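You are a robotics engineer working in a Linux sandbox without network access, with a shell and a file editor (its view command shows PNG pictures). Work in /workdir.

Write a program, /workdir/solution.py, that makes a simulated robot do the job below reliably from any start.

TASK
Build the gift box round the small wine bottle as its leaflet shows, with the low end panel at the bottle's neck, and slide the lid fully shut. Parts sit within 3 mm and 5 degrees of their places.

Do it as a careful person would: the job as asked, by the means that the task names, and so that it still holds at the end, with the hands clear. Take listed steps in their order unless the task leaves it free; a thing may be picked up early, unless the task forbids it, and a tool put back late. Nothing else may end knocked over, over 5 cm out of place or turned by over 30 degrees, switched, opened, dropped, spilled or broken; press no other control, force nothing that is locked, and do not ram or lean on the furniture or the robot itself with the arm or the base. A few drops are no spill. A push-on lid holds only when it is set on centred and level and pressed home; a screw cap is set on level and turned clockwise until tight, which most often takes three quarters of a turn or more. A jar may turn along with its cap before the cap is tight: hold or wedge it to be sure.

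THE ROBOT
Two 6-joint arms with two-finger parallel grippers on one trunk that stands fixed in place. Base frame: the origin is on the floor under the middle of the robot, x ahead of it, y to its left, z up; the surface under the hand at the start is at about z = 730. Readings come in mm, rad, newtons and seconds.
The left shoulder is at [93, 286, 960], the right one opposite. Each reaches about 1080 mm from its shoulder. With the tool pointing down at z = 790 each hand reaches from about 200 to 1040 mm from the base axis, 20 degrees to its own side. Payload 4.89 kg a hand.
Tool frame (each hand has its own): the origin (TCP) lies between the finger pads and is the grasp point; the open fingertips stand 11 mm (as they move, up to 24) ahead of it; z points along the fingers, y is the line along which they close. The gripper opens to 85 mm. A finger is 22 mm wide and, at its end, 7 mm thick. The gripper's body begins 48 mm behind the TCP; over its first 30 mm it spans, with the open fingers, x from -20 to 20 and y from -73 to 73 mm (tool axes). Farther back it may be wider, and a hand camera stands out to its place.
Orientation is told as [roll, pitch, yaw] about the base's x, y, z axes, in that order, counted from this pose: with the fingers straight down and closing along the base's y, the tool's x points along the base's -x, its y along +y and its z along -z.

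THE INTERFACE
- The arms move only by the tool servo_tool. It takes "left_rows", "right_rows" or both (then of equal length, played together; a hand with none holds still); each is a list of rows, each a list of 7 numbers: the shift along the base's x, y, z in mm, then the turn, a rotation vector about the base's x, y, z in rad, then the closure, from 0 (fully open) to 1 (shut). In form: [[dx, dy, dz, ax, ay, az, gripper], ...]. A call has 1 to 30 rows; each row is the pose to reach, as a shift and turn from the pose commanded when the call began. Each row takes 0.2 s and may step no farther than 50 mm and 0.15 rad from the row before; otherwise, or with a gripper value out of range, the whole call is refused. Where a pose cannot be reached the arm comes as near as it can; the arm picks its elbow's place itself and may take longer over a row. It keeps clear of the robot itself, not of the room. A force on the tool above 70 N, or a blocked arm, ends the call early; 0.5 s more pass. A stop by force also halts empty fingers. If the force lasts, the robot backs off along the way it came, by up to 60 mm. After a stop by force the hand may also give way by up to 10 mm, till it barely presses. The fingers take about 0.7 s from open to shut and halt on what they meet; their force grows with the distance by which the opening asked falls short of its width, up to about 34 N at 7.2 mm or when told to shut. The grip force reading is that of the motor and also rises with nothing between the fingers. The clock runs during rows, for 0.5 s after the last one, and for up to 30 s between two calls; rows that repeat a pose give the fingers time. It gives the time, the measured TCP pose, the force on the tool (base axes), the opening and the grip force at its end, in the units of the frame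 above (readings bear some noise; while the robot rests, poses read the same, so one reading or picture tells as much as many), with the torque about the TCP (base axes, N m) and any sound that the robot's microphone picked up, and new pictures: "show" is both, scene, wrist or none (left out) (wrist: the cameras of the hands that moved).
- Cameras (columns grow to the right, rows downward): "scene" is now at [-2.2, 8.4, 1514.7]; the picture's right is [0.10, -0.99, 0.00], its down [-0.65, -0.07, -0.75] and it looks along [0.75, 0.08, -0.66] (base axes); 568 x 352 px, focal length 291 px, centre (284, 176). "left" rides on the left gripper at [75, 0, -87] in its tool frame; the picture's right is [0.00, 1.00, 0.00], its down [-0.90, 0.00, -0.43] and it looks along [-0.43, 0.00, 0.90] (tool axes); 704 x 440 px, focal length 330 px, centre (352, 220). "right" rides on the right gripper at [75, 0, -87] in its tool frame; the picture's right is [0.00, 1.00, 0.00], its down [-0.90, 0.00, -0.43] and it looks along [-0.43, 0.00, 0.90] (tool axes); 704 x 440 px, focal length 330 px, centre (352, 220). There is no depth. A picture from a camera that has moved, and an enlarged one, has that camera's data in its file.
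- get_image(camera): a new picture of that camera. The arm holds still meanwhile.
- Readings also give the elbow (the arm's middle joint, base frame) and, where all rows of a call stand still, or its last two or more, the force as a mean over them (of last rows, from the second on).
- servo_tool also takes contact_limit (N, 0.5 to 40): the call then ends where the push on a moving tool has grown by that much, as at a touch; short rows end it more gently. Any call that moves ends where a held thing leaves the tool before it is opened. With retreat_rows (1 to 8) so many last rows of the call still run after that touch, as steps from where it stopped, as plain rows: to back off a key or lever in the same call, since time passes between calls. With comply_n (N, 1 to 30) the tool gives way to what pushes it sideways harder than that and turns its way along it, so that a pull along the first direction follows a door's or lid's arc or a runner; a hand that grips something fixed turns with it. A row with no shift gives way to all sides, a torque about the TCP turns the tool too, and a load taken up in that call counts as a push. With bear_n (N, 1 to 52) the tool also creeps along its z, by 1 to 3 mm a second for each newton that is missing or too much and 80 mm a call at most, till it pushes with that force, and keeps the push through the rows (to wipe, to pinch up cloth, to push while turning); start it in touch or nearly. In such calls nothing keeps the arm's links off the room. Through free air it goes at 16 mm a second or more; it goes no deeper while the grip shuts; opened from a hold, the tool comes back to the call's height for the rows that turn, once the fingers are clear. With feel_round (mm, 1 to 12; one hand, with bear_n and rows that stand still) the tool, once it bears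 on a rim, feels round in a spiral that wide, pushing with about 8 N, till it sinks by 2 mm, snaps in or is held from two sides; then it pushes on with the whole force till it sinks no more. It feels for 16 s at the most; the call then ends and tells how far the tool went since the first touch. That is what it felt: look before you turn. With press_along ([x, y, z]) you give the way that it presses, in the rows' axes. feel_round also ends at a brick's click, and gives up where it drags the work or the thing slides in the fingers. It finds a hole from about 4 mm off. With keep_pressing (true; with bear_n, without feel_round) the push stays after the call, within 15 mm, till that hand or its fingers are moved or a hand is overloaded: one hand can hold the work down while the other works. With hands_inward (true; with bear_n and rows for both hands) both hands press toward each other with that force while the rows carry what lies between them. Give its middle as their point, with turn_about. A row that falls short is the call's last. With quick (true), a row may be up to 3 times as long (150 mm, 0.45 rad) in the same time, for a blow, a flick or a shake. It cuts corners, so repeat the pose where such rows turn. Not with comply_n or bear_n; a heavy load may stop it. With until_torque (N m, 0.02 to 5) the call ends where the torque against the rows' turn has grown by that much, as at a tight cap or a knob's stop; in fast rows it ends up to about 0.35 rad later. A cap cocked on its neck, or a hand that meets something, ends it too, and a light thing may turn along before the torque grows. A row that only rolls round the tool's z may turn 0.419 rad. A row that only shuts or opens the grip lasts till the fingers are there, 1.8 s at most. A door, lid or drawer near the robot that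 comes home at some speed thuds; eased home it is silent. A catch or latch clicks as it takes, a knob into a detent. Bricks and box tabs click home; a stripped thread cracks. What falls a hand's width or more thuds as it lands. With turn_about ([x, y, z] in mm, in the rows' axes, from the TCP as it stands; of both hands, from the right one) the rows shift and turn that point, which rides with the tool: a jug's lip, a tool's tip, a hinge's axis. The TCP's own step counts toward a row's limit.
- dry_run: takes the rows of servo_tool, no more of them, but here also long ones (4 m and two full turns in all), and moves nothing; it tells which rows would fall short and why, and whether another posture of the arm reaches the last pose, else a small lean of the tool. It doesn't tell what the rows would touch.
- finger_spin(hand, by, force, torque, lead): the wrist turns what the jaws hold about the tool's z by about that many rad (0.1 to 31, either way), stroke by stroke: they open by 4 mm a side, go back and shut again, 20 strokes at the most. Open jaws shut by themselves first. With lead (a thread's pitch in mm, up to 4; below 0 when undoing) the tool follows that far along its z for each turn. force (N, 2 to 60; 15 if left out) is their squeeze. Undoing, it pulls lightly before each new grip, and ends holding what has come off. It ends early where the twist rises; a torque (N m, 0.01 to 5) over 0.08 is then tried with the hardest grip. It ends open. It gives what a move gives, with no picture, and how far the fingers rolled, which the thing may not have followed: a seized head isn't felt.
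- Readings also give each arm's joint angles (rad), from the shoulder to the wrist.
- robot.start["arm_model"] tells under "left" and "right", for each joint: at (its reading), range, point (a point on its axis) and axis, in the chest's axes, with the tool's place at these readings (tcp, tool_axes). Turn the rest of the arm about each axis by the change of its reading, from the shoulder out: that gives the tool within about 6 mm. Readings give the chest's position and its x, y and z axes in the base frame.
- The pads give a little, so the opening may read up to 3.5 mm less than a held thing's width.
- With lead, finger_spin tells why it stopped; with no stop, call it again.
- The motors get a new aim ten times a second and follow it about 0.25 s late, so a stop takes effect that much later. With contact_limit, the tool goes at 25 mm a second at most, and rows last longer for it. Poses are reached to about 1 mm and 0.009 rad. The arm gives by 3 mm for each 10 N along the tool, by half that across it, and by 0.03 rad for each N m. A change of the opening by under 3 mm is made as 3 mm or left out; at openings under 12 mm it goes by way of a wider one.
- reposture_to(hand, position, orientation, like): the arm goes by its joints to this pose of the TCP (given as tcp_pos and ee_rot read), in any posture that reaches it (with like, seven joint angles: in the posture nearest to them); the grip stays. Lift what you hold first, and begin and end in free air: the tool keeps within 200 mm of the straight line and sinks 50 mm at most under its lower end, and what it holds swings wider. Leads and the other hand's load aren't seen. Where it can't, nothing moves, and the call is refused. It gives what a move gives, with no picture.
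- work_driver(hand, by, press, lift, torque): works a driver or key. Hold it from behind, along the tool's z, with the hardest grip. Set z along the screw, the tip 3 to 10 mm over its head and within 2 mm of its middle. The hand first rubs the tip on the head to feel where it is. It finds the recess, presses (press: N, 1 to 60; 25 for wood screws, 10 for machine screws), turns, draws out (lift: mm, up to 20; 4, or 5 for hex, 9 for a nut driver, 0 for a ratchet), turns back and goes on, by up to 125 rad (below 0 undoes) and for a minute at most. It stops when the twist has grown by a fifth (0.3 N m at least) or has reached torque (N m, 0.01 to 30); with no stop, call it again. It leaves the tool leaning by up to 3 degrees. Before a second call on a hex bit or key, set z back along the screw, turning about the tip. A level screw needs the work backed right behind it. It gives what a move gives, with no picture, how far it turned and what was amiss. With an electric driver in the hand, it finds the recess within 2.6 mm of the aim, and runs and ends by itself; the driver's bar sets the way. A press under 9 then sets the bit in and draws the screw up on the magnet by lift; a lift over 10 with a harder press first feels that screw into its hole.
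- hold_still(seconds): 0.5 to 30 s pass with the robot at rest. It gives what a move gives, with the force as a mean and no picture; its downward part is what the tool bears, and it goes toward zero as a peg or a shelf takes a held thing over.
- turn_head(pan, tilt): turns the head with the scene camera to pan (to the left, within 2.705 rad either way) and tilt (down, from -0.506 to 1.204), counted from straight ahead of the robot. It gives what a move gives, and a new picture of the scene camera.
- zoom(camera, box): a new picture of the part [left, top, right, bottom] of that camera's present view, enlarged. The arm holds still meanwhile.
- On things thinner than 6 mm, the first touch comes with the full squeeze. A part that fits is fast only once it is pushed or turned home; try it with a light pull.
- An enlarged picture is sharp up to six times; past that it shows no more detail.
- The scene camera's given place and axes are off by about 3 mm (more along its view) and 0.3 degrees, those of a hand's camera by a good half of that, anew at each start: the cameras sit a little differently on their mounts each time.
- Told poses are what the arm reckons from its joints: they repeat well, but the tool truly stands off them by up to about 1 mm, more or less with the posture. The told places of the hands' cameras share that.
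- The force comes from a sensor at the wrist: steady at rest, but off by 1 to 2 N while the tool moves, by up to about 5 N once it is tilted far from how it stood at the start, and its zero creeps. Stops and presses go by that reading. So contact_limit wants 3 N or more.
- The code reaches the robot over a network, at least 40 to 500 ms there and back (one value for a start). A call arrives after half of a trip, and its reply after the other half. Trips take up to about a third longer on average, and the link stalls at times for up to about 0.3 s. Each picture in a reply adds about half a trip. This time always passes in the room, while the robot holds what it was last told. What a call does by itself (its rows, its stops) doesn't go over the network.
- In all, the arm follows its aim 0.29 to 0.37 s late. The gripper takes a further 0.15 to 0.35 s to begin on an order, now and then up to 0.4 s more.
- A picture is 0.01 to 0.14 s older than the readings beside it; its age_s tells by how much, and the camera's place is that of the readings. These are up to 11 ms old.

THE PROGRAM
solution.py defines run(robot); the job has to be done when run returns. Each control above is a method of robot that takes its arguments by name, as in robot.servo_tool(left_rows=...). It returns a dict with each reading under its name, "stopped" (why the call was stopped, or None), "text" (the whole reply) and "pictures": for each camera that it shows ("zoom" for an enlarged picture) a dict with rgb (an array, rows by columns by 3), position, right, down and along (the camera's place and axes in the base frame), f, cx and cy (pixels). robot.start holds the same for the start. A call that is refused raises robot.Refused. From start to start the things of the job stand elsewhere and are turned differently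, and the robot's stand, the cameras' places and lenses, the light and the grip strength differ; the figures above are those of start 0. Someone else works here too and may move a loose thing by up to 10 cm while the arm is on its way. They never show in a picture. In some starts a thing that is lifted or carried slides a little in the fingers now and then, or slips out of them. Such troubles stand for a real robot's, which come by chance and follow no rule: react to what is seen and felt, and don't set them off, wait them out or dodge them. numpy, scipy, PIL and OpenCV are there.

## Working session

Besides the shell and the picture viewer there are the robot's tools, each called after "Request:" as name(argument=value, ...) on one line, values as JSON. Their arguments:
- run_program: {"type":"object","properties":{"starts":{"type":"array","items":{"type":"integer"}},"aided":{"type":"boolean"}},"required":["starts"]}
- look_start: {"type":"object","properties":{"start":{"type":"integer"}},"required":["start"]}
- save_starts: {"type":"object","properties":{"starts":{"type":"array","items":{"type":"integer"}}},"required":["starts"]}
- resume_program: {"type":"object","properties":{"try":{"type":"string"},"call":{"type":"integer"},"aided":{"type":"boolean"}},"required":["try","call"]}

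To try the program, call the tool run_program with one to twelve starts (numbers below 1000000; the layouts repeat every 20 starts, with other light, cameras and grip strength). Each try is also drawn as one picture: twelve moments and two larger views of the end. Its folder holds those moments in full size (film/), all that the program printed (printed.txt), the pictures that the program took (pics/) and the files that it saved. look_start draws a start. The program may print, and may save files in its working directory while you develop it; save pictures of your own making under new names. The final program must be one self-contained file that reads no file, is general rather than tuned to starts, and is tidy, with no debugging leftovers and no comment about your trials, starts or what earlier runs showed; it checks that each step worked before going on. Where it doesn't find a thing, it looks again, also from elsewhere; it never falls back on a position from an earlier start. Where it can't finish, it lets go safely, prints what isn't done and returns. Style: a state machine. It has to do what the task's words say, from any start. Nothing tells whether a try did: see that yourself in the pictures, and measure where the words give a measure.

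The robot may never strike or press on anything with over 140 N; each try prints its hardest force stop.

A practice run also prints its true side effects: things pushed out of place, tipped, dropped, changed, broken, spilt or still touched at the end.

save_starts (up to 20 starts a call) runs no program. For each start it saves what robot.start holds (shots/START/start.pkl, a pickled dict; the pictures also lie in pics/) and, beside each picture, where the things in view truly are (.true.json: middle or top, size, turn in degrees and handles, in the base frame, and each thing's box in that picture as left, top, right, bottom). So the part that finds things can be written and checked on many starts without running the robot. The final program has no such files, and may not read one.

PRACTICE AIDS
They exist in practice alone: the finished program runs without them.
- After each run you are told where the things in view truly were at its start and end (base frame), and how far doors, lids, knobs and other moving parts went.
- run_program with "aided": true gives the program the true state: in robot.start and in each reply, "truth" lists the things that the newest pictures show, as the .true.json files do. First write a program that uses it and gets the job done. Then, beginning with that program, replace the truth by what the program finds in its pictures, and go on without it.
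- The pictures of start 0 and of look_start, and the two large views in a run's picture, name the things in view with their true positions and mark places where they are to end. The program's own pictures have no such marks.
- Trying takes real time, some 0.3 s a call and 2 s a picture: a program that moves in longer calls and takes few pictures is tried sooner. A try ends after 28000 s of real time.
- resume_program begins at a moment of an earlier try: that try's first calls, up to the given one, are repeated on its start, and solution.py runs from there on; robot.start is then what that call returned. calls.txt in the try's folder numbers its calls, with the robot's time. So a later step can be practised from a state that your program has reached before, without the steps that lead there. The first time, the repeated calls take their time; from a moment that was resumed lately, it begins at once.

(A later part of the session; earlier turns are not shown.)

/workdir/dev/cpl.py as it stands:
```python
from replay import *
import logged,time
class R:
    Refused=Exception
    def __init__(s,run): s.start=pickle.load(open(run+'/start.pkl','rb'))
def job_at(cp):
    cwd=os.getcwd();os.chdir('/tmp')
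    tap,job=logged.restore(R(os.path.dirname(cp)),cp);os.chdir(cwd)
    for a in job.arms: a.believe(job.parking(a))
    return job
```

```bash
cd /workdir; cat dev/src/f_planner.py
```

```text
# ---------------------------------------------------------------------------- planning grasps and ways

STAND_OFF = 65.0
HOVER_GAP = 22.0
WAY_GAP = 12.0
LOAD_SLIP = 12.0
EASY_GAP = 4.0
TOUCH_GAP = 0.8


@dataclass(eq=False)
class Grasp:
    """A tool pose in the part's frame, the width between the pads, and how poor a hold it is."""
    pose: np.ndarray
    width: float
    cost: float


@dataclass
class Plan:
    """How an arm takes a part, which counts as turned about its z by `twin`, or how far it shoves it."""
    cost: float
    part: Part
    arm: Arm
    grasp: Grasp = None
    twin: float = 0.0
    opening: float = FULL_OPENING
    direct: bool = True
    shove: np.ndarray = None


@functools.lru_cache(None)
def grasps_of(kind):
    """All the ways to hold a part at its sites with enough of the pads on it."""
    grasps = []
    for rank, (axis, span) in enumerate(kind.sites):
        box = boxes(span)[0]
        middle, half, closing = box[3], box[4], np.eye(3)[axis]
        width = 2 * half[axis]
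        steps = [np.arange(0.5 - h, h) if k != axis else [0.0] for k, h in enumerate(half)]
        face = np.array(list(itertools.product(*steps)))
        shallow = itertools.product(range(0, 360, 90), (0, -3, -5.8))
        for angle, bite in (*itertools.product(np.arange(0, 360, 7.5), (12, 9, 6, 3, 2)), *shallow):
            ahead = placed(frame(turn=angle * closing), np.roll(closing, 1))
            across = np.cross(closing, ahead)
            area = np.sum((np.abs(face @ across) < 11) & (face @ ahead < bite))
            tcp = middle + (bite - fingertip(width)) * ahead
            cost = 0.7 * rank + 7 * (1 - area / min(len(face), 500)) + abs(bite - 9) / 20
            for sign in (1, -1) if area >= 60 else ():
                grasps.append(Grasp(from_axes(sign * across, sign * closing, ahead, tcp), width, cost))
    return [grasp for grasp in grasps if clearance(
        placed_boxes(grasp.pose, palm_solids(round(grasp.width))), kind.shape.solids) > 1]


def lean_cost(pose):
    lean = np.degrees(np.arccos(np.clip(-pose[2, 2], -1, 1)))
    return lean / 20 + (lean / 45) ** 2 if lean < 70 else np.inf


def hand_solids(opening):
    return np.concatenate([finger_solids(round(opening)), grown(palm_solids(round(opening)), 2.0)])


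class Planner:
    """Chooses grasps, viewpoints and ways that the arms can reach without touching anything."""

    def __init__(self, bench, arms):
        self.bench, self.arms = bench, arms

    @property
    def empty_arms(self):
        return [arm for arm in self.arms if not arm.load]

    def gap(self, arm, pose, opening, obstacles, load=None):
        """The room left round an arm at a tool pose; minus infinity where it can't get."""
        posture = arm.posture(pose)
        if posture is None:
            return -np.inf
        hand = hand_solids(opening) if load is None else np.concatenate([hand_solids(opening), load])
        return clearance(np.concatenate([placed_boxes(pose, hand), grown(posture.links, 10.0)]), obstacles)

    def rate(self, arm, grasp, poses, obstacles):
        """The cost of working at these tool poses, and how wide the fingers can open at the first."""
        postures = [arm.posture(pose) for pose in poses]
        if None in postures or (shut := min(self.gap(arm, p, grasp.width, obstacles) for p in poses)) < TOUCH_GAP:
            return np.inf, None
        spare, spin = min(p.spare_reach for p in postures), max(abs(p.spin) for p in postures)
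        cost = max(0, 45 - spare) / 12 + max(0, spin - 100) / 40 + max(0, -arm.side * poses[0][1, 3]) / 150
        options = [(np.inf, None)]
        for wider, penalty in ((20, 0), (10, 0.7), (6, 1.5)):
            opening = min(FULL_OPENING, grasp.width + wider)
            gap = min(shut, *(self.gap(arm, pose, opening, obstacles) for pose in poses[:2]))
            if gap >= TOUCH_GAP:
                options.append((cost + penalty + 0.7 * max(0, EASY_GAP - gap), opening))
        return min(options)

    def rate_pick(self, arm, grasp, pose, obstacles):
        tool = pose @ grasp.pose
        return self.rate(arm, grasp, [tool, backed(tool, STAND_OFF), shifted(tool, 30 * Z)], obstacles)

    def rate_place(self, arm, grasp, step, obstacles, last=0.0):
        entry = STEPS[step][0].entries[0]
        tools = [self.bench.seat(step, short) @ grasp.pose for short in (last, entry / 2, entry + HOVER_GAP)]
        return self.rate(arm, grasp, [tools[0], backed(tools[0], 25), *tools[1:]], obstacles)

    def nearest_to_seat(self, arm, step):
        """How near to its seat an arm can bring its load as it now lies in the fingers.

        None if that is not well inside the box.
        """
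        held = Grasp(inverse(arm.hold), arm.opening, 0.0)
        obstacles = grown(self.bench.obstacles(arm.load), -1.0)
        shorts = np.arange(0, STEPS[step][0].entries[0] / 3, 4)
        return next((last for last in shorts if self.rate_place(arm, held, step, obstacles, last)[0] < np.inf), None)

    def picks(self, part, seat=None):
        """The ways to take a part as (least cost, twin, grasp), the most promising first."""
        options = []
        for twin in part.kind.twins:
            pose = part.pose @ level(0, 0, 0, twin)
            for grasp in grasps_of(part.kind):
                cost = grasp.cost + lean_cost(pose @ grasp.pose)
                options.append((cost if seat is None else cost + lean_cost(seat @ grasp.pose), twin, grasp))
        return sorted((option for option in options if option[0] < np.inf), key=lambda option: option[0])

    def plan(self, part, step):
        """The best way for one hand to bring a part to its seat; None if there is none."""
        obstacles, best = self.bench.obstacles(part), None
        for least, twin, grasp in self.picks(part, self.bench.seat(step)):
            if best and least > best.cost - 0.3:
                break
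            for arm in self.empty_arms:
                cost, opening = self.rate_pick(arm, grasp, part.pose @ level(0, 0, 0, twin), obstacles)
                if cost < np.inf:
                    cost += least + self.rate_place(arm, grasp, step, obstacles)[0]
                if cost < (best.cost if best else np.inf):
                    best = Plan(cost, part, arm, grasp, twin, opening)
        return best

    def plan_fetch(self, part, step):
        """A way to take a part, if possible so that the other hand can take it over; None if there is none."""
        obstacles, tried = self.bench.obstacles(part), []
        for least, twin, grasp in self.picks(part) if self.empty_arms == self.arms else ():
            for arm in self.arms:
                if any(arm is plan.arm and is_near(grasp.pose, plan.grasp.pose, 10, 20) for plan in tried):
                    continue
                cost, opening = self.rate_pick(arm, grasp, part.pose @ level(0, 0, 0, twin), obstacles)
                if cost < 7:
                    tried.append(Plan(least + cost + 20, part, arm, grasp, twin, opening, direct=False))
                    if self.plan_meeting(part, step, arm, grasp.pose, grasp.width):
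                        return replace(tried[-1], cost=least + cost)
        return min(tried, key=lambda plan: plan.cost, default=None)

    def plan_shove(self, part, step):
        """A way to shove a part with shut fingers to where it can be taken, else into the open; None if there is none."""
        obstacles, slim = self.bench.obstacles(part), grown(part.solids, -2.0)
        axes = [unit(axis * (1, 1, 0)) for axis in (*part.pose[:3, :3].T, X, Y) if abs(axis[2]) < 0.7]
        steep = [(twin, grasp) for _, twin, grasp in self.picks(part) if (part.pose @ grasp.pose)[2, 2] < -0.97]
        things, plans = np.concatenate([other.solids for other in self.bench.bodies[1:] if other is not part]), []
        for distance, axis, sign in itertools.product((25, 50, 80, 120, 160), axes, (1, -1)):
            shove = sign * distance * axis
            moved = Part(part.kind, shifted(part.pose, shove))
            swept = np.concatenate([placed_boxes(frame(share * shove), slim) for share in np.linspace(0.2, 1, 9)])
            if placed(inverse(self.bench.board.pose), moved.middle)[0] < -200 or clearance(swept, obstacles) < 0:
                continue
            for arm, tool in itertools.islice(self.shoving_poses(part, shove, obstacles), 1):
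                plan = Plan(distance, part, arm, Grasp(inverse(part.pose) @ tool, 0.0, 0.0), opening=0.0, shove=shove)
                if any(self.rate_pick(taker, grasp, moved.pose @ level(0, 0, 0, twin), obstacles)[0] < 2
                       for twin, grasp in steep for taker in self.empty_arms):
                    return plan
                plans.append(replace(plan, cost=300 + distance / 10 - clearance(moved.solids, things)))
        return min(plans, key=lambda plan: plan.cost, default=None)

    def shoving_poses(self, part, shove, obstacles):
        """Arms and tool poses with the shut fingertips just behind a part, the lowest first."""
        way, points = unit(shove), np.concatenate([placed(part.pose, part.shape.marks[:, 0]), part.corners])
        behind = (part.middle - points) @ way
        rear = points[behind > behind.max() - 6]
        spot = (rear.min(0) + rear.max(0)) / 2 - 17 * way
        for z in np.arange(part.corners[:, 2].min() + 1.5, rear[:, 2].max() - 2):
            for lean, yaw, arm in itertools.product((0, 20), (90, -90, 0, 180), self.empty_arms):
                turn = frame(turn=lean * cross(unit((spot - arm.base) * (1, 1, 0)), Z)) @ level(0, 0, 0, heading(way) + yaw)
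                tool = backed(shifted(turn @ TOOL_DOWN, (*spot[:2], z + lean / 5)), fingertip(0))
                poses = [tool, shifted(tool, STAND_OFF * Z)] + [shifted(tool, share * shove) for share in (0.3, 0.6, 1.1)]
                if all(self.gap(arm, pose, 0, obstacles) > 1.3 for pose in poses) and self.gap(arm, tool, 0, part.solids) > 2:
                    yield arm, tool

    def plan_meeting(self, part, step, giver, held, width):
        """Where a hand, at pose `held` in the part's frame, offers the part, and how the other takes it."""
        taker = next(arm for arm in self.arms if arm is not giver)
        obstacles, seat = self.bench.obstacles(part), self.bench.seat(step)
        giving = placed_boxes(held, np.concatenate([hand_solids(width), hand_solids(min(FULL_OPENING, width + 14))]))
        options = [(grasp.cost + lean_cost(seat @ grasp.pose), grasp) for grasp in grasps_of(part.kind)]
        for cost, grasp in sorted(options, key=lambda option: option[0]):
            wide = min(FULL_OPENING, grasp.width + 20)
            if cost == np.inf or not 55 < angle_between(held[:3, 2], grasp.pose[:3, 2]) < 140 or min(
                    clearance(placed_boxes(grasp.pose, hand_solids(w)), giving) for w in (wide, grasp.width)) < 2.5:
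                continue
            if self.rate_place(taker, grasp, step, obstacles)[0] == np.inf:
                continue
            for pose in self.meeting_poses(part, giver, held, grasp.pose):
                tools = [(giver, pose @ held), (taker, pose @ grasp.pose)]
                gaps = [self.gap(arm, backed(tool, back), FULL_OPENING, obstacles)
                        for arm, tool in tools for back in (0, STAND_OFF)]
                if min(gaps) > 20 and clearance(placed_boxes(pose, part.shape.solids), obstacles) > 25 and \
                        clearance(*(arm.posture(tool).links for arm, tool in tools)) > 50:
                    return pose @ held, Plan(cost, part, taker, grasp, 0, wide)
        return None

    def meeting_for(self, giver, step):
        """The meeting for what a hand now holds, if the other one is free."""
        return self.empty_arms and self.plan_meeting(giver.load, step, giver, inverse(giver.hold), round(giver.opening))

    def meeting_poses(self, part, giver, held, taken):
        """Poses of a part over the board's front in which each hand comes from its own side."""
        down, across = unit(held[:3, 2] + taken[:3, 2]), unit(held[:3, 2] - taken[:3, 2])
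        own = from_axes(across, down, np.cross(across, down), part.shape.middle)
        for x, height, tip, yaw in itertools.product((-135, -185), (45, 75, 110, 160), (0, 25), (0, 30, -30)):
            place = placed(self.bench.board.pose, (x, 0, height))
            upright = from_axes(-giver.side * Y, -Z, giver.side * X, (0, 0, 0))
            yield level(*place, yaw) @ frame(turn=-tip * Y) @ upright @ inverse(own)

    def free_place(self, arm):
        """A tool pose that has the load just above the bare strip of table beside the board, and within its edge."""
        obstacles, load = self.surroundings(arm)
        foot = np.append(arm.load.middle[:2], arm.load.corners[:, 2].min())
        things = np.concatenate([body.solids for body in self.bench.bodies if body is not arm.load])
        for yaw, x in itertools.product(sorted(range(-120, 121, 20), key=abs), (-60, 0, -120, 60)):
            move = level(*placed(self.bench.board.pose, (x, arm.side * 505, TABLE_TOP + 30)), yaw) @ frame(-foot)
            pose, spanned = move @ arm.pose, placed(inverse(self.bench.board.pose) @ move, arm.load.corners)
            if np.abs(spanned[:, 1]).max() < TABLE_SPAN[1, 1] - 10 and clearance(placed_boxes(pose, load), things) > 5 \
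                    and self.gap(arm, pose, arm.opening, obstacles, load) > WAY_GAP:
                return pose
        return None

    def surroundings(self, arm, slip=LOAD_SLIP):
        """What an arm has to keep clear of as things stand, and the room its load needs, in the tool's frame."""
        others = [grown(other.solids, 0.0 if other.load or arm.load else 25.0) for other in self.arms if other is not arm]
        load = grown(placed_boxes(arm.hold, arm.load.shape.solids), slip) if arm.load else None
        return np.concatenate([self.bench.obstacles(arm.load), *others]), load

    def way(self, arm, goal):
        """Rows to a tool pose, if possible with room for a load to slide. None if no way is free."""
        return self.way_within(arm, goal, *self.surroundings(arm)) or (
            arm.load and self.way_within(arm, goal, *self.surroundings(arm, 0.0)))

    def way_within(self, arm, goal, obstacles, load):
        """Rows to a tool pose: straight, or else up, across and down."""

        def gap(pose):
            return self.gap(arm, pose, arm.opening, obstacles, load)

        def is_free(poses, margin):
            return all(gap(pose) >= margin for pose in poses[::-1])

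        def pulled(pose, by):
            return shifted(pose, by * unit((arm.base - pose[:3, 3]) * (1, 1, 0)))

        @functools.lru_cache(None)
        def vias(end, height):
            pose = (arm.pose, goal)[end]
            places = [pulled(shifted(pose, (height - pose[2, 3]) * Z), by) for by in (0, 40, 90, 160)]
            return [via for via in places if gap(via) >= WAY_GAP and is_free(between(pose, via, 15.0), margins[end])]

        margins = [min(WAY_GAP, gap(pose) - 1) for pose in (arm.pose, goal)]
        if margins[1] < -1:
            return None
        straight = between(arm.pose, goal, 20.0)
        if is_free(straight, WAY_GAP if len(straight) > 2 else min(margins)):
            return between(arm.pose, goal)
        top = max(arm.pose[2, 3], goal[2, 3])
        for bow, turns, rise in itertools.product((0, 130), (0, 1, -1), (0, 10, 30, 50, 75, 100, 150, 220, -40)):
            for first, last in itertools.product(vias(0, top + rise)[:2], vias(1, top + rise)[:2]):
                across = between(first, last, 25.0, turns)
                across = [pulled(pose, bow * np.sin(np.pi * (k + 1) / len(across))) for k, pose in enumerate(across)]
                if is_free(across, WAY_GAP):
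                    across = [row for a, b in zip([first] + across, across) for row in between(a, b, 40.0)]
                    return between(arm.pose, first) + across + between(last, goal)
        return None

    def viewpoints(self, arm, target, distance, yaws=(0, 45, -45, 90, -90), leans=(0, 15, 30, 45), tilts=(0,)):
        """Tool poses from which a hand looks at a point, the steepest first.

        The hand tilts towards its camera, is turned by a yaw from the arm's own direction,
        and leans back towards its shoulder.
        """
        outward = unit((target - arm.base) * (1, 1, 0))
        in_tool = placed(HAND_CAMERA, distance * unit((0, -0.15, 1)))
        obstacles, _ = self.surroundings(arm)
        for lean, tilt, yaw in itertools.product(leans, tilts, yaws):
            turn = frame(turn=lean * np.cross(outward, Z)) @ level(0, 0, 0, heading(outward) + yaw)
            turn = turn @ frame(turn=-tilt * Y) @ TOOL_DOWN
            pose = shifted(turn, target - placed(turn, in_tool))
            if self.gap(arm, pose, FULL_OPENING, obstacles) > 20:
                yield pose

    def clearest_viewpoints(self, arm, points, distance, views=()):
        """Viewpoints that show most of some points, best first: steep ones, across the earlier lines of sight."""
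        target, scenery = points.mean(0), np.concatenate([body.solids for body in self.bench.bodies])

        def merit(pose):
            eye = placed(pose, HAND_CAMERA[:3, 3])
            sight = unit(eye - target)
            spread = min([0.7] + [np.linalg.norm(cross(sight, unit(view.eye - target))) for view in views])
            return np.mean(~hidden(eye, points, scenery)) * (1 + sight[2]) * spread

        poses = self.viewpoints(arm, target, distance, range(-100, 101, 25), (0, 20, 40), (-25, 0))
        return sorted(poses, key=merit, reverse=True)
```

```bash
cd /workdir; cat dev/src/g_job.py
```

```text
# ---------------------------------------------------------------------------- the job

MOST_SETBACKS = 20
LID_NOSE_LAID = 207.0
NUDGES = 0.9 * np.array([(0, 0), (0, 1), (0, -1), (1, 0), (-1, 0), (0, 2), (0, -2), (1, 1), (-1, -1), (1, -1), (-1, 1)])
DIPS = (2.5, 4.5)


class Job:
    """A state machine: each state is a method that does its work and returns the next state."""

    def __init__(self, robot):
        self.robot = robot
        self.arms = [Arm(robot, 'left'), Arm(robot, 'right')]
        self.cameras = Cameras(robot, self.arms)
        self.bench = self.planner = self.plan = None
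        self.calibrated = False
        self.step = 0
        self.short, self.nudge = 0.0, np.zeros(3)
        self.fumbles = 0
        self.setbacks = [0] * (len(STEPS) + 1)

    def run(self):
        state = self.survey
        while state:
            try:
                state = state()
            except (Setback, self.robot.Refused) as setback:
                print('Setback:', setback)
                self.setbacks[self.step] += getattr(setback, 'weight', 1)
                state = self.recover if self.setbacks[self.step] <= MOST_SETBACKS else self.give_up

    # ------------------------------------------------------------------------ shared moves

    def other(self, arm):
        return self.arms[arm is self.arms[0]]

    def parking(self, arm):
        """Where an idle hand waits: out of the way, with its camera turned to the box."""
        return level(*(arm.base + (490, arm.side * 90, 190)), -arm.side * 65) @ frame(turn=-32 * Y) @ TOOL_DOWN

    def move(self, arm, rows, **options):
        """Runs rows and tells why they stopped, if they did; a lost load is a setback."""
        stopped = arm.follow(rows, **options)
        if arm.load and (stopped or arm.opening < 3):
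            arm.set_opening(0)
            if arm.opening < 3:
                part = arm.load
                arm.carry(None)
                self.bench.lose(part)
                raise Setback('the %s has slipped out of the fingers' % part.kind.name)
        return stopped

    def travel(self, arm, goal):
        rows = self.planner.way(arm, goal)
        if rows is None:
            raise Setback('no way is free for the %s arm' % arm.name)
        stopped = self.move(arm, rows)
        if stopped:
            raise Setback(stopped)

    def park(self, arm):
        """Moves a hand aside; one with a load waits low over the table."""
        goal = self.planner.free_place(arm) if arm.load else self.parking(arm)
        if goal is not None and not is_near(arm.pose, goal, 5, 5):
            self.travel(arm, goal)
        if not arm.load and arm.asked < FULL_OPENING:
            arm.set_opening(FULL_OPENING)

    def let_go(self, arm, wider=10):
        """Opens a hand a little and draws it back along its fingers, as far as there is room."""
        arm.carry(None)
        arm.set_opening(arm.opening + wider)
        obstacles = self.bench.obstacles()
        backs = [back for back in (STAND_OFF, 45) if self.planner.gap(arm, backed(arm.pose, back), arm.opening, obstacles) > 0]
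        arm.line(backed(arm.aim, max(backs, default=25)), 12.0)

    def set_down(self, arm):
        """Lowers a load onto a free place and lets it go; it has to be looked for afterwards."""
        part = arm.load
        self.park(arm)
        drop = part.corners[:, 2].min() - TABLE_HEIGHT + 10
        self.move(arm, between(arm.pose, shifted(arm.pose, -drop * Z), 3.0), contact_limit=5)
        self.let_go(arm, 20)
        self.bench.lose(part)

    def look(self, arm, viewpoints):
        """A hand's picture from the first viewpoint that it can get to, in a list that may be empty."""
        for pose in itertools.islice(viewpoints, 8):
            rows = self.planner.way(arm, pose)
            if rows and not arm.follow(rows):
                return [self.cameras.hand(arm)]
        return []

    def look_at_box(self, arm):
        """Measures the box in pictures from three sides, which also show the part at work."""
        shown = np.concatenate([body.corners for body in (*self.bench.box, self.plan.part)])
        views = self.cameras.all_round(arm, shown)
        if self.bench.measure_box(views) < SEEN:
            self.bench.find_box(self.look_over_table()[:1])
            raise Setback('the box is not where it was', 3)
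        return views

    def look_over_table(self):
        corners_of = [[(-200, y - 230, TABLE_TOP), (150, y + 230, 170)] for y in (0, -450, 400)]
        return [self.cameras.zoom('scene', placed(self.bench.board.pose, points)) for points in corners_of]

    def check_built(self, views):
        """A post that is clearly seen to lean is a setback; after a fall, so is any part not seen at its seat."""
        bench = self.bench
        shaken, bench.shaken = bench.shaken, False
        for part in bench.box[1:]:
            if (shaken or part.kind is POST) and not part.askew and bench.is_in_sight(views, part):
                _, confirmed, sits = bench.seating(views, part)
                if not sits and (shaken or confirmed > 0.7):
                    bench.doubted.append(part)
        if bench.doubted:
            raise Setback('the %s seems to have been knocked out of place' % bench.doubted[0].kind.name)

    def look_around(self, points, distance, count, frame_in=None):
        """Pictures of some points from several sides, enlarged to the points `frame_in` if these are given."""
        arm, views = self.free_hand_for(points.mean(0)), []
        for _ in range(count):
            for view in self.look(arm, self.planner.clearest_viewpoints(arm, points, distance, views)):
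                views.append(view if frame_in is None else self.cameras.zoom(arm.name, frame_in))
        return views

    def hints(self, lost):
        """Where a lost part seems to be: to the head, then to a hand that looks from place to place."""
        bench = self.bench
        views = [self.cameras.zoom('scene', padded([lost.middle], 110)), *self.look_over_table()]
        finds = sorted((bench.locate([view], lost) for view in views), key=lambda find: -find[0])
        yield from (part for evidence, part in finds[:2] if evidence > HINTED)
        spots = placed(bench.board.pose, grid((-130, 80, 210), (-500, 500, 200), 0))
        for spot in [lost.middle] + sorted(spots, key=lambda spot: np.linalg.norm(spot - lost.middle)):
            patch = spot + grid((-60, 60, 20), (-60, 60, 20), 0)
            patch[:, 2] = bench.ground(patch) + 5
            views = self.look_around(patch, 400 if lost.kind is BOTTLE else 300, 2)
            evidence, part = bench.locate(views + [self.cameras.zoom('scene', padded(patch, 80))], lost)
            if evidence > HINTED:
                yield part

    def free_hand_for(self, point):
        """The empty hand that is nearest to a point, with the other one out of its way."""
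        arm = min(self.planner.empty_arms, key=lambda arm: np.linalg.norm(arm.base - point))
        self.park(self.other(arm))
        return arm

    # ------------------------------------------------------------------------ states

    def survey(self):
        """Moves the hands aside and finds the kit with the head's camera."""
        for arm in self.arms:
            above = shifted(arm.pose, (self.parking(arm)[2, 3] - arm.pose[2, 3]) * Z)
            arm.follow(between(arm.pose, above) + between(above, self.parking(arm), 40.0))
        for pan, tilt in ((0.0, 0.75), (0.5, 0.75), (-0.5, 0.75), (0.0, 1.1)):
            kit = find_kit(self.cameras.turn_head(pan, tilt))
            if kit is not None:
                self.bench = Bench(kit)
                self.planner = Planner(self.bench, self.arms)
                return self.calibrate
        raise Setback('the kit is not to be seen')

    def calibrate(self):
        """Finds each camera's error on its mount, from pictures of the kit."""
        bench, cameras = self.bench, self.cameras
        overview = self.look_over_table()
        cameras.balance('scene', overview, bench.floor)
        bench.measure_kit(overview, 24.0)
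        kits = []
        for arm in self.arms:
            middle, views = bench.board.pose[:3, 3], []
            for yaws in ((0, 45, -45), (75, 60), (-75, -60)):
                views += self.look(arm, self.planner.viewpoints(arm, middle, 270, yaws))
            views += self.look(arm, self.planner.viewpoints(arm, middle + arm.side * 150 * Y, 340, leans=(15, 30, 45)))
            self.park(arm)
            cameras.balance(arm.name, views, bench.floor)
            cameras.mounts[arm.name] = cameras.mounts[arm.name] @ bench.measure_kit(views, 12.0, (3, 3, 4, 0.4, 0.4, 0.4))
            if bench.support(views, bench.floor) < 0.7:
                raise Setback('the floor is not clear in the pictures')
            kits.append(bench.board.pose)
        cameras.mounts['scene'] = bench.measure_head(overview, blend(*kits, 0.5))
        self.calibrated = True
        return self.choose

    def choose(self):
        """Takes up the first step of the leaflet that isn't done, and plans it."""
        self.step, self.plan = self.bench.next_step(), None
        if self.bench.missing:
            return self.search
        if self.bench.doubted:
            return self.review
        if self.step == len(STEPS):
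            return self.finish
        kind, holders = STEPS[self.step][0], [arm for arm in self.arms if arm.load]
        parts = [part for part in self.bench.parts if part.kind is kind and part.step is None]
        parts = [part for part in parts if clearance(part.solids, self.bench.floor.solids) < 10] or parts
        if holders and holders[0].load in parts:
            self.plan = Plan(0.0, holders[0].load, holders[0])
            self.park(self.other(self.plan.arm))
            return self.carry
        parts.sort(key=lambda part: apart(part.pose, self.bench.seat(self.step))[0])
        in_place = is_near(parts[0].pose, self.bench.seat(self.step), 6, 10)
        for make_plan in (self.planner.plan, self.planner.plan_fetch, self.planner.plan_shove)[:1 if in_place else 3]:
            plans = [plan for plan in (make_plan(part, self.step) for part in parts) if plan]
            if plans:
                self.plan = min(plans, key=lambda plan: plan.cost + apart(plan.part.pose, self.bench.floor.pose)[0] / 20)
                self.park(self.other(self.plan.arm))
                return self.approach if self.plan.shove is None else self.shove
            if holders:
                self.set_down(holders[0])
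                return self.choose
        if in_place:
            parts[0].step, parts[0].askew = self.step, True
            return self.choose
        self.bench.lose(parts[0])
        raise Setback('no hand can get at the %s' % kind.name, 4)

    def search(self):
        """Looks for a missing part; close pictures from several sides have to bear a hint out."""
        bench, lost = self.bench, self.bench.missing[0]
        for arm in self.arms:
            self.park(arm)
        best = (DOUBTFUL, None)
        for hint in self.hints(lost):
            for _ in range(3):
                around = np.concatenate([padded([hint.middle], 50), padded(hint.corners, 15)])
                views = self.look_around(hint.corners, 400 if lost.kind is BOTTLE else 270, 3, around)
                evidence, part = bench.locate(views + [self.cameras.zoom('scene', around)], hint)
                elsewhere, hint = np.linalg.norm(part.middle - hint.middle) > 35, part
                if evidence < HINTED or not elsewhere:
                    break
            best = max(best, (evidence, part), key=lambda find: find[0])
            if evidence > FOUND:
                break
        if best[1] is None:
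            raise Setback('the %s is not to be found' % lost.kind.name, MOST_SETBACKS // 2)
        bench.missing.remove(lost)
        bench.parts.append(best[1])
        return self.choose

    def review(self):
        """Takes a clear look at a built part that was in doubt; if it doesn't sit, it is built in anew."""
        part = self.bench.doubted.pop()
        views = self.look_around(part.corners, 250, 2)
        if self.bench.is_in_sight(views, part):
            self.bench.measure_box(views)
            found, confirmed, sits = self.bench.seating(views, part)
            if not sits:
                part.step, part.pose = None, found
                if confirmed < SEEN:
                    self.bench.lose(part)
                raise Setback('the %s does not sit in its place' % part.kind.name)
        return self.choose

    def shove(self):
        """Pushes a part out of a tight spot with shut fingers; it has to be looked for afterwards."""
        arm, part = self.plan.arm, self.plan.part
        tool = part.pose @ self.plan.grasp.pose
        arm.set_opening(0)
        self.travel(arm, shifted(tool, STAND_OFF * Z))
        if not arm.line(tool, 4.0, contact_limit=5):
            arm.line(shifted(tool, self.plan.shove + 8 * unit(self.plan.shove)), 5.0, contact_limit=8)
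        part.pose = shifted(part.pose, (arm.pose - tool)[:3, 3] * (1, 1, 0))
        clear = shifted(arm.aim, -4 * unit(self.plan.shove))
        arm.follow([clear] + between(clear, shifted(clear, STAND_OFF * Z), 10.0))
        self.bench.lose(part)
        raise Setback('the %s lay in a tight spot' % part.kind.name, 2)

    def approach(self):
        """Brings the open hand before the part and looks where exactly it is now."""
        plan, arm, part = self.plan, self.plan.arm, self.plan.part
        part.pose = expected = part.pose @ level(0, 0, 0, plan.twin)
        arm.asked = plan.opening
        self.travel(arm, backed(part.pose @ plan.grasp.pose, STAND_OFF))
        views = [self.cameras.hand(arm), self.cameras.zoom('scene', part.corners)]
        if self.other(arm).load is part:
            self.bench.measure_freely(views, part, 1.5)
        elif self.bench.measure_loose(views, part) < SEEN:
            part.pose = expected
            self.bench.lose(part)
            raise Setback('the %s is not where it was' % part.kind.name)
        elif not is_near(expected, part.pose, 8, 8):
            raise Setback('the %s has been moved' % part.kind.name)
        return self.grip

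    def grip(self):
        """Feels its way to the part, shuts the fingers and checks their opening."""
        plan, arm, part = self.plan, self.plan.arm, self.plan.part
        tool = part.pose @ plan.grasp.pose
        far, near = backed(tool, 45), backed(tool, 6)
        arm.follow(between(arm.pose, far, 10.0) + between(far, near, 5.0) + between(near, tool, 2.0), contact_limit=8)
        if is_near(arm.pose, tool, 3, 3):
            arm.set_opening(0)
        if arm.asked or abs(arm.opening + 0.7 - plan.grasp.width) > 3:
            self.let_go(arm, plan.opening - arm.opening)
            if self.other(arm).load is not part:
                self.bench.lose(part)
            raise Setback('the fingers have missed the %s' % part.kind.name)
        part.pose = arm.pose @ inverse(plan.grasp.pose)
        arm.carry(part)
        self.fumbles, self.nudge = 0, np.zeros(3)
        if self.other(arm).load is part:
            return self.take_over
        if self.bench.is_engaged(part, self.step):
            self.short = self.bench.shortfall(part, self.step)
            return self.align
        return self.lift

    def lift(self):
        """Draws the part straight up, till it is clear of its neighbours."""
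        arm = self.plan.arm
        obstacles, load = self.planner.surroundings(arm)
        above = shifted(arm.aim, 30 * Z)
        for _ in range(8):
            if self.planner.gap(arm, above, arm.opening, obstacles, load) < WAY_GAP and arm.posture(shifted(above, 10 * Z)):
                above = shifted(above, 10 * Z)
        if self.move(arm, between(arm.aim, above, 5.0), contact_limit=15):
            self.let_go(arm)
            raise Setback('the %s does not come free' % self.plan.part.kind.name)
        return self.carry if self.plan.direct else self.offer

    def offer(self):
        """Holds the part out to the other hand, which can take it as the box needs."""
        arm, part = self.plan.arm, self.plan.part
        for _ in range(3):
            meeting = self.planner.meeting_for(arm, self.step)
            if not meeting:
                raise Setback('the hands cannot pass the %s' % part.kind.name)
            self.travel(arm, meeting[0])
            believed = part.pose
            self.bench.measure_fetched(self.cameras.all_round(arm, part.corners), arm)
            if is_near(believed, part.pose, 2.5, 5):
                self.plan = meeting[1]
                return self.approach
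        raise Setback('the %s keeps sliding' % part.kind.name)

    def take_over(self):
        giver = self.other(self.plan.arm)
        self.let_go(giver, 14)
        self.park(giver)
        return self.carry

    def carry(self):
        """Brings the part to a short way before where it enters the box."""
        arm = self.plan.arm
        self.short = self.plan.part.kind.entries[0] + HOVER_GAP
        self.travel(arm, self.bench.seat(self.step, self.short) @ inverse(arm.hold))
        return self.align

    def align(self):
        """Measures the box and the part in the fingers, and lines the one up with the other."""
        arm, part = self.plan.arm, self.plan.part
        outside = self.short > part.kind.entries[0]
        for _ in range(4):
            hold, views = arm.hold, self.look_at_box(arm)
            if self.bench.measure_held(views, arm) < SEEN - 0.1:
                raise Setback('the %s is not clear in the pictures' % part.kind.name)
            if self.bench.shaken or part.kind.joint in ('grooves', 'rails'):
                self.check_built(views)
            if outside:
                arm.check_aim()
            elif not is_near(hold, arm.hold, 2.5, 1.8):
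                raise Setback('the %s has caught and moved in the fingers' % part.kind.name)
            goal = shifted(self.bench.seat(self.step, self.short), self.nudge) @ inverse(arm.hold)
            lined_up = is_near(arm.pose, goal, 4, 2.5)
            if not self.move(arm, between(arm.aim, goal, 5.0), contact_limit=6) and lined_up:
                break
        else:
            raise Setback('the %s does not line up with the box' % part.kind.name)
        if outside and part.kind.joint == 'rails':
            return self.lay_nose
        if outside and part.kind.joint == 'grooves' and self.short < part.kind.pauses[0] + 4:
            return self.find_grooves
        return self.insert

    def find_grooves(self):
        """Dips a panel between the posts, here and there, till nothing bears it up.

        Pushed any farther onto a post's top, it would turn in the fingers and drag the post over.
        """
        arm, kind = self.plan.arm, self.plan.part.kind
        middle = arm.aim
        for nudge in NUDGES:
            self.nudge = self.bench.seat(self.step)[:3, :2] @ nudge
            pose = above = shifted(middle, self.nudge)
            self.move(arm, [above])
            free = arm.upward_force()
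            for short in kind.entries[0] - np.array(DIPS):
                self.move(arm, between(pose, pose := shifted(above, (short - self.short) * Z), 1.5))
                if arm.upward_force() > free + 1.7:
                    break
            else:
                self.short = short
                return self.align
            self.move(arm, between(pose, above, 3.0))
        raise Setback('the %s does not find its grooves' % kind.name)

    def lay_nose(self):
        """Brings the lid in high and lays its nose on the low end panel, level with the rails."""
        arm = self.plan.arm
        raised = shifted(arm.aim, 4.5 * Z)
        over = shifted(raised, (LID_NOSE_LAID - self.short) * self.bench.way_out(self.step))
        if self.move(arm, between(arm.aim, raised) + between(raised, over, 2.0), contact_limit=4):
            raise Setback('the lid does not pass between the posts')
        self.move(arm, between(over, shifted(over, -6.5 * Z), 2.0), contact_limit=4)
        self.short = LID_NOSE_LAID
        return self.insert

    def insert(self):
        """Moves the part in, slowly wherever it meets the box anew, and stops at any resistance.

        A chamfer that has stopped a part has also guided it, so the push is tried again as long
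        as it gains. Not so where a panel enters, which would turn in the fingers, or with the
        lid, which would shove the box.
        """
        arm, part = self.plan.arm, self.plan.part
        last = self.planner.nearest_to_seat(arm, self.step)
        if last is None:
            raise Setback('the %s lies too far askew in the fingers' % part.kind.name)
        pause = max((pause for pause in part.kind.pauses if pause < self.short - 4), default=0)
        end = max(pause, last) - 0.6
        limit, pushes = (4.5, 1) if part.kind is LID or pause else (7, 4)
        self.short = max(self.short, end + 0.6)
        for _ in range(pushes):
            shorts = [self.short]
            while shorts[-1] > end:
                ahead = min(abs(shorts[-1] - entry) for entry in (*part.kind.entries, 0))
                shorts.append(max(end, shorts[-1] - np.clip(ahead / 2, 0.8, 5)))
            rows = [shifted(arm.aim, (short - self.short) * self.bench.way_out(self.step)) for short in shorts[1:]]
            stopped = self.move(arm, rows, contact_limit=limit)
            self.short = self.bench.shortfall(part, self.step)
            if not stopped or self.short < last + 1.2 or self.short > shorts[0] - 0.6:
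                break
        if self.short < last + 3:
            return self.release
        if stopped:
            raise Setback('the %s sticks %.0f mm before its seat' % (part.kind.name, self.short))
        return self.align

    def release(self):
        self.let_go(self.plan.arm, 20 if self.plan.part.kind is BOTTLE else 10)
        return self.inspect

    def inspect(self):
        """Counts the part as built in, and notes each one that the pictures don't show at its seat."""
        views, placed_part = self.look_at_box(self.plan.arm), self.plan.part
        placed_part.step, placed_part.pose = self.step, self.bench.seat(self.step)
        for part in self.bench.box[1:]:
            judged = part is placed_part or not part.askew and self.bench.is_in_sight(views, part)
            if judged and not self.bench.seating(views, part)[2]:
                self.bench.doubted.append(part)
        return self.choose

    def recover(self):
        """Goes on from a setback. A held part is tried again, each time a little aside, and at last set down."""
        if not self.calibrated:
            return self.survey
        holders = [arm for arm in self.arms if self.plan and arm.load is self.plan.part]
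        if not holders:
            return self.choose
        arm, part = holders[0], holders[0].load
        self.plan.arm = arm
        self.fumbles += 1
        short, hover = self.bench.shortfall(part, self.step), part.kind.entries[0] + HOVER_GAP
        at_box = short < hover + 5 and is_near(part.pose, self.bench.seat(self.step, short), 10, 10)
        hopeful = self.fumbles < len(NUDGES) and self.planner.nearest_to_seat(arm, self.step) is not None
        again = hopeful and not self.bench.doubted
        if at_box:
            self.short = min(hover, short + HOVER_GAP) if again else hover
            back = shifted(arm.aim, (self.short - short) * self.bench.way_out(self.step))
            self.move(arm, between(arm.aim, back, 5.0), contact_limit=12)
        self.park(self.other(arm))
        if again:
            self.nudge = self.bench.seat(self.step)[:3, :2] @ NUDGES[self.fumbles if part.kind.joint == 'socket' else 0]
            return self.align if at_box else self.carry
        if not hopeful:
            if self.fumbles <= 3 and self.planner.meeting_for(arm, self.step):
                return self.offer
            self.set_down(arm)
        self.park(arm)
        return self.choose

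    def give_up(self):
        """Sets down what is held, clears the hands away and tells what is left to do."""
        for arm in self.arms if self.calibrated else ():
            with contextlib.suppress(Setback):
                if arm.load:
                    self.set_down(arm)
                self.park(arm)
        built = {part.step for part in self.bench.parts} if self.calibrated else ()
        print('Not built in:', ', '.join(kind.name for step, (kind, _) in enumerate(STEPS) if step not in built))

    def finish(self):
        for arm in self.arms:
            self.park(arm)
        print('The gift box is built and its lid is shut.')
        for part in self.bench.parts:
            if part.askew:
                print('Not done: a %s seems a little out of place, and no hand can get at it.' % part.kind.name)


def run(robot):
    Job(robot).run()
```

```bash
cd /workdir; cat dev/src/e_bench.py dev/t34.py
```

```text
# ---------------------------------------------------------------------------- what stands on the table

SEEN = 0.5
HINTED, DOUBTFUL, FOUND = 40, 70, 100


def find_kit(view):
    """The kit's rough pose, from the teal of its board as seen from above; None if it isn't seen."""
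    cell, half = 5.0, 100
    xs, ys = np.arange(-200, 1800, cell), np.arange(-1200, 1200, cell)
    ground = np.stack([*np.meshgrid(xs, ys), np.full((len(ys), len(xs)), TABLE_HEIGHT + BOARD_TOP - TABLE_TOP)], -1)
    teal = view.read(likeness(view.image, 'teal'), ground).astype(np.float32)
    offsets = np.stack(np.meshgrid(*[np.arange(-half, half + 1) * cell] * 2), -1)

    def covered(group, margin=0):
        return (np.abs(offsets[:, :, None] - group[:, 3, :2]) < group[:, 4, :2] + margin).all(-1).any(-1)

    laid_out = np.concatenate([FLOOR.solids, RACKS.solids])
    bare = covered(BOARD.solids) & ~covered(laid_out)
    pattern = (2.0 * bare - covered(BOARD.solids, 50)).astype(np.float32)
    best = (0.45 * bare.sum(), None)
    for yaw in np.arange(-180, 180, 2.0):
        turned = cv2.warpAffine(pattern, cv2.getRotationMatrix2D((half, half), -yaw, 1), pattern.shape)
        _, score, _, (i, j) = cv2.minMaxLoc(cv2.matchTemplate(teal, turned, cv2.TM_CCORR))
        if score > best[0]:
            best = (score, level(xs[i + half], ys[j + half], TABLE_HEIGHT - TABLE_TOP, yaw))
    return best[1]


class Bench:
    """The believed poses of the kit's fixtures and parts, and the ways to measure them."""

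    def __init__(self, kit):
        self.board, self.racks, self.floor = Body(BOARD, kit), Body(RACKS, kit), Body(FLOOR, kit)
        self.parts = [Part(kind, kit @ home) for kind, home in RACKED]
        self.missing = [Part(BOTTLE, kit @ frame((80, -390, BOARD_TOP))), Part(FOOT_CRADLE, kit @ frame((0, 300, 0)))]
        self.doubted, self.shaken = [], False

    @property
    def bodies(self):
        return [self.board, self.racks, self.floor, *self.parts]

    @property
    def box(self):
        return [self.floor] + [part for part in self.parts if part.step is not None]

    def obstacles(self, *without):
        group = [body.solids for body in self.bodies if body not in without]
        group += [placed_boxes(level(*part.middle[:2], TABLE_HEIGHT), boxes((-130, 130, -130, 130, 0, 210)))
                  for part in self.missing if part.kind is BOTTLE]
        return np.concatenate(group + [placed_boxes(self.board.pose, TABLE_AND_LEAFLETS)])

    def seat(self, step, short=0.0):
        """The pose of a step's part in the box, or `short` mm before it gets there."""
        return shifted(self.floor.pose @ STEPS[step][1], short * self.way_out(step))

    def way_out(self, step):
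        return self.floor.pose[:3, :3] @ STEPS[step][0].way_out

    def shortfall(self, part, step):
        """How far a part still is from its seat, along its way in."""
        return (part.middle - placed(self.seat(step), part.shape.middle)) @ self.way_out(step)

    def is_engaged(self, part, step):
        """Whether a part sits in the box on the way to its seat."""
        short, lean = self.shortfall(part, step), 12 if part.kind.joint == 'socket' else 5
        return short < part.kind.entries[0] - 2 and is_near(part.pose, self.seat(step, short), 4, lean)

    def place_box(self, x, y, yaw):
        self.floor.pose = level(x, y, self.board.pose[2, 3], yaw)
        for part in self.box[1:]:
            part.pose = self.seat(part.step)

    def next_step(self):
        return min(set(range(len(STEPS) + 1)) - {part.step for part in self.parts})

    def lose(self, part):
        """Notes that a part is no longer where it was believed to be, and may have hit the box."""
        self.parts.remove(part)
        self.missing.append(part)
        self.shaken = True

    def ground(self, points):
        """The height of the table, board, rack or floor under each point."""
        heights = np.full(len(points), self.board.pose[2, 3] + TABLE_TOP)
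        for box in np.concatenate([self.board.solids, self.racks.solids, self.floor.solids]):
            over = (np.abs((points - box[3]) @ box[:2].T) < box[4, :2]).all(1)
            heights[over] = np.maximum(heights[over], box[3, 2] + box[4, 2])
        return heights

    def showing(self, material):
        """The boxes of the known things that show a material; any wood may look like walnut in the shade."""
        group = [part.solids for part in self.parts if material in (*part.kind.spots, 'walnut')]
        group += [self.floor.solids, self.racks.solids[PINE_RACKS]] if material == 'pine' else []
        return np.concatenate(group + [placed_boxes(self.board.pose, TABLE_AND_LEAFLETS[1:])])

    def support(self, views, *bodies):
        """The share of the bodies' visible edges that the pictures confirm."""
        values = confirmations(views, bodies, self.bodies)
        return np.count_nonzero(values) / max(20, len(values))

    def measure_kit(self, views, reach, camera_spread=None):
        """Fits the whole kit as it was laid out, and with it the cameras' common error."""
        kit = Freedom(self.bodies, (20, 20, 0, 0, 0, 3), self.board.pose)
        features = [self.board, self.racks, self.floor, *(p for p in self.parts if p.kind is LID)]
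        span, turn = (-reach, reach, reach / 8), (-reach / 8, reach / 8, reach / 32)
        search(views[:1], features, self.bodies, kit, grid(span, span, 0, 0, 0, turn), reach / 12)
        fit(views[:1], features, self.bodies, [kit], (4, 3))
        if camera_spread:
            camera = Freedom(views, camera_spread)
            fit(views, [self.floor], self.bodies, [kit, camera], (14, 10, 7, 5, 3))
            fit(views, features, self.bodies, [kit, camera], (3, 2, 2))
            return camera.motion
        return None

    def measure_head(self, views, kit):
        """The error of the head's camera, given the kit's pose."""
        change = kit @ inverse(self.board.pose)
        for body in self.bodies:
            body.pose = change @ body.pose
        camera = Freedom(views, (3, 3, 5, 0.3, 0.3, 0.3))
        span = (-0.9, 0.9, 0.06)
        search(views, self.bodies, self.bodies, camera, grid(0, 0, 0, span, span, 0), 1.5)
        fit(views, self.bodies, self.bodies, [camera], (5, 4, 3, 2, 2))
        return camera.motion

    def tell_apart(self, views, part):
        """Turns a part to one of its lookalikes, if the pictures confirm that one better."""
        poses = [part.pose @ level(0, 0, 0, yaw) for yaw in (0, *part.kind.lookalikes)]
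        merits = []
        for part.pose in poses:
            merits.append(self.support(views, part) + 0.04 * (not merits))
        part.pose = poses[np.argmax(merits)]

    def measure_loose(self, views, part, reach=10.0):
        """Fits a part that lies or stands near where it is believed to be; gives its support."""
        spread = (8, 8, 0.3, 0.7, 0.7, 8)
        freedom = Freedom([part], spread, level(*part.middle))
        for share in (1, 0.3):
            span, turn = (-reach * share, reach * share, reach * share / 8), (-9 * share, 9 * share, 1.5 * share)
            search(views, [part], self.bodies, freedom, grid(span, span, 0, 0, 0, turn), reach * share / 10)
        fit(views, [part], self.bodies, [freedom], (4, 3, 2, 2))
        self.tell_apart(views, part)
        return max(self.support(views, part), self.support(views[:1], part) - 0.15)

    def box_fitting(self, views):
        """The bodies by which the box is fitted, and the freedoms: its own and those of the farther cameras."""
        cameras = [Freedom([view], (1.0, 1.0, 1.0, 0.03, 0.03, 0.05)) for view in views[1:]]
        features = [body for body in self.box if body.shape is not BOTTLE.shape]
        return features, [Freedom(self.box, (4, 4, 0.5, 0.1, 0.1, 2), self.floor.pose), *cameras]

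    def measure_box(self, views):
        """Fits the floor, which lies loose on the board, with all that is built on it.

        The cameras disagree a little. The first is the one that counts; the others are shifted to suit it.
        """
        self.place_box(*self.floor.pose[:2, 3], heading(self.floor.pose[:3, 0]))
        features, freedoms = self.box_fitting(views)
        for reach, step in ((24, 2), (4, 0.5)):
            span, turn = (-reach, reach, step), (-reach / 4, reach / 4, step / 2)
            search(views, features, self.bodies, freedoms[0], grid(span, span, 0, 0, 0, turn), step / 2)
        fit(views, features, self.bodies, freedoms, (6, 4, 3, 2))
        if self.support(views[:1], *features) < 0.8:
            together = Freedom([*self.box, *views[1:]], (4, 4, 0, 0, 0, 0), self.floor.pose)
            search(views[:1], features, self.bodies, together, grid((-6, 6, 0.3), (-6, 6, 0.3), 0, 0, 0, 0), 0.3)
            fit(views, features, self.bodies, self.box_fitting(views)[1], (6, 4, 3, 2))
        return self.support(views, *features)

    def find_box(self, views):
        """Searches far and wide for a box that has been moved; if none is seen, it is left where it was."""
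        last = np.append(self.floor.pose[:2, 3], heading(self.floor.pose[:3, 0]))
        for change in sorted(grid((-120, 120, 40), (-120, 120, 40), (-12, 12, 12)), key=np.linalg.norm):
            self.place_box(*(last + change))
            if self.measure_box(views) > 0.7:
                return
        self.place_box(*last)

    def measure_held(self, views, arm):
        """Fits a held part, which can slide and turn between the pads; gives its support.

        The last fit takes in the box, so that the cameras' errors drop out between the two.
        """
        part, expected, pads = arm.load, arm.load.pose, arm.pose @ frame(10 * Z)
        spread, finds = (8, 0.7, 8, part.kind.sag, 12, 0.7), []
        slides = [np.append(slide * pads[:3, :3].T @ expected[:3, 2], (0, 0, 0)) * (1, 0, 1, 0, 0, 0) for slide in (-24, 24)]
        for start in [np.zeros(6), *slides, *((0, 0, 0, 0, pivot, 0) for pivot in (20, -20, 40, -40))]:
            part.pose = expected
            slip = Freedom([part], spread, pads)
            slip.add(start)
            for reach in (14, 5, 2):
                span = (-reach, reach, reach / 8)
                search(views, [part], self.bodies, slip, grid(span, 0, span, 0, span, 0), reach / 10)
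            fit(views, [part], self.bodies, [slip], (4, 3, 2, 2))
            finds.append((self.support(views, part) - np.linalg.norm(start) / 400, part.pose))
            if finds[0][0] > 0.8:
                break
        part.pose = max(finds, key=lambda find: find[0])[1]
        if is_near(expected, part.pose, 2.2, 1.5) and part.kind is not BOTTLE:
            part.pose, spread = expected, (0.35, 0.5, 0.35, part.kind.sag, 0.3, 0.4)
        features, freedoms = self.box_fitting(views)
        fit(views, [part, *features], self.bodies, [Freedom([part], spread, pads), *freedoms], (4, 3, 2, 2))
        arm.carry(part)
        return self.support(views, part)

    def measure_fetched(self, views, arm):
        """Fits a held part that may lie flipped against what was believed, now that more of it shows."""
        part, believed = arm.load, arm.load.pose
        finds = [(self.measure_held(views, arm) + 0.08, part.pose)]
        for flip in part.kind.flips if finds[0][0] < 0.8 else ():
            part.pose = believed @ flip
            finds.append((self.measure_held(views, arm), part.pose))
        part.pose = max(finds, key=lambda find: find[0])[1]
        arm.carry(part)

    def measure_freely(self, views, part, spread):
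        """Fits a part that may have shifted and tilted any way, by about `spread` mm and degrees."""
        freedom = Freedom([part], [spread] * 6, level(*part.middle))
        span = (-2 * spread, 2 * spread, spread / 4)
        for ranges in ((span, span, span, 0, 0, 0), (0, 0, 0, span, span, span)):
            search(views, [part], self.bodies, freedom, grid(*ranges), max(0.7, spread / 4))
        fit(views, [part], self.bodies, [freedom], (6, 4, 3, 2, 2))
        return self.support(views, part)

    def measure_seated(self, views, part):
        """Fits a part that has been let go at its seat; gives its support."""
        along, up, lean = part.kind.play
        pivot = level(*part.pose[:3, 3], heading(self.floor.pose[:3, 0]))
        freedom = Freedom([part], (0.4, along, up, lean, lean, 1), pivot)
        tilts = (-3 * lean, 3 * lean, lean / 6)
        for ranges in ((0, (-3 * along, 3 * along, 0.6), (-up, 3 * up, 0.6), 0, 0, 0), (0, 0, 0, tilts, tilts, 0)):
            search(views, [part], self.bodies, freedom, grid(*ranges))
        fit(views, [part], self.bodies, [freedom], (4, 3, 2, 2))
        if self.is_newest(part):
            self.tell_apart(views, part)
        return self.support(views, part)

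    def is_in_sight(self, views, part):
        return sum(map(len, traces_of(views, [part], self.bodies))) > 50

    def is_newest(self, part):
        return part.step == max(built.step for built in self.box[1:])

    def seating(self, views, part):
        """Where the pictures show a built part, with their support, and whether that is at its seat.

        The newest part is judged more strictly, since it is easily put right.
        """
        seat, middle = part.pose, part.middle
        distance, angle = (2.2, 3) if self.is_newest(part) else (3.0, 4)
        confirmed = self.measure_seated(views, part)
        found, sits = part.pose, np.linalg.norm(part.middle - middle) < distance and apart(seat, part.pose)[1] < angle
        part.pose = seat
        return found, confirmed, sits and confirmed > SEEN

    def rebalance(self, view):
        """A picture with much of the wall in it comes out bluish; the grey of the table tells by how much."""
        strip = grid((-230, 150, 10), (470, 570, 10), 0) + (TABLE_TOP + 1) * Z
        points = placed(self.board.pose, np.concatenate([strip, strip * (1, -1, 1)]))
        points = points[view.shows(points, np.concatenate([body.solids for body in self.bodies]))]
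        if len(points) > 100:
            colour = np.median(view.sample(view.project(points)[None])[0], 0)
            view.image *= np.clip(TABLE_TINT * colour[1] / colour, (1, 1, 0.88), (1.12, 1, 1))

    def locate(self, views, lost):
        """Searches pictures of one place for a lost part; gives the evidence for the best find, and the find.

        Each confirmed mark on an edge counts for it, each other one against it, and so do the
        colours. It may have stayed where it was or fallen into its rack or seat, and is unlikely
        to be upside down. It can't be where another part is, unless it is a plate that has knocked
        a small one away.
        """
        for view in views:
            self.rebalance(view)
        finder = Finder(self, lost.kind, views)
        firm = [part for part in self.parts if lost.material != 'pine' or part.kind.joint != 'socket']
        others = np.concatenate([part.solids for part in firm])

        def weighed(pose):
            part = Part(lost.kind, pose)
            self.measure_freely(views, part, 4.0)
            evidence = np.sum(confirmations(views, [part], self.bodies) - 0.4) + 25 * finder.colour_merit(part.pose)
            evidence += 10 * min(0, part.pose[:3, 2] @ lost.pose[:3, 2])
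            return evidence if clearance(part.solids, others) > -6 else -np.inf, part

        homes = [self.board.pose @ home for kind, home in RACKED if kind is lost.kind]
        homes += [self.floor.pose @ seat for kind, seat in STEPS if kind is lost.kind]
        homes = [home for home in homes if all(apart(home, part.pose)[0] > 12 for part in self.parts)]
        finds = sorted(map(weighed, [lost.pose, *homes, *finder.best_poses(5)]), key=lambda find: -find[0])
        finds += [weighed(part.pose @ flip) for _, part in finds[:2] for flip in lost.kind.flips]
        evidence, part = max(finds, key=lambda find: find[0])
        part.pose = finder.levelled(part.pose)
        return evidence, part
from dd import *
import cpl
for run,cp in (('034_start127',197),('034_start130',213)):
    job=cpl.job_at(f'/workdir/runs/{run}/cp{cp}.pkl');b=job.bench;P=job.planner
    part=min((p for p in b.parts if p.kind is SIDE_PANEL),key=lambda p:p.middle[0]);ob=b.obstacles(part)
    pl=P.plan(part,7)
    def show(arm,g):
        T=[b.seat(7,s)@g.pose for s in (0,38,98)]
        print(arm.name,g.pose[:3,3],g.pose[:3,2],'spare',[arm.posture(t) and round(arm.posture(t).spare_reach) for t in T],'gap',[round(P.gap(arm,t,g.width+6,ob),1) for t in T],'pick spare',(arm.posture(part.pose@g.pose) or Posture(0,0,0)).spare_reach)
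    show(pl.arm,pl.grasp)
    for arm in job.arms:
        o=sorted(((g.cost+lean_cost(b.seat(7)@g.pose)+P.rate_place(arm,g,7,ob)[0],i,g) for i,g in enumerate(grasps_of(SIDE_PANEL)) if lean_cost(b.seat(7)@g.pose)<9))[:2]
        for c,i,g in o: print(round(c,1),end=' ');show(arm,g)
views,b,a=load('/workdir/runs/034_start130/m037_held.pkl');p=b.bodies[a[0]];m=p.middle;print(b.measure_held(views,FakeArm(a[1],p)),p.middle-m)
```

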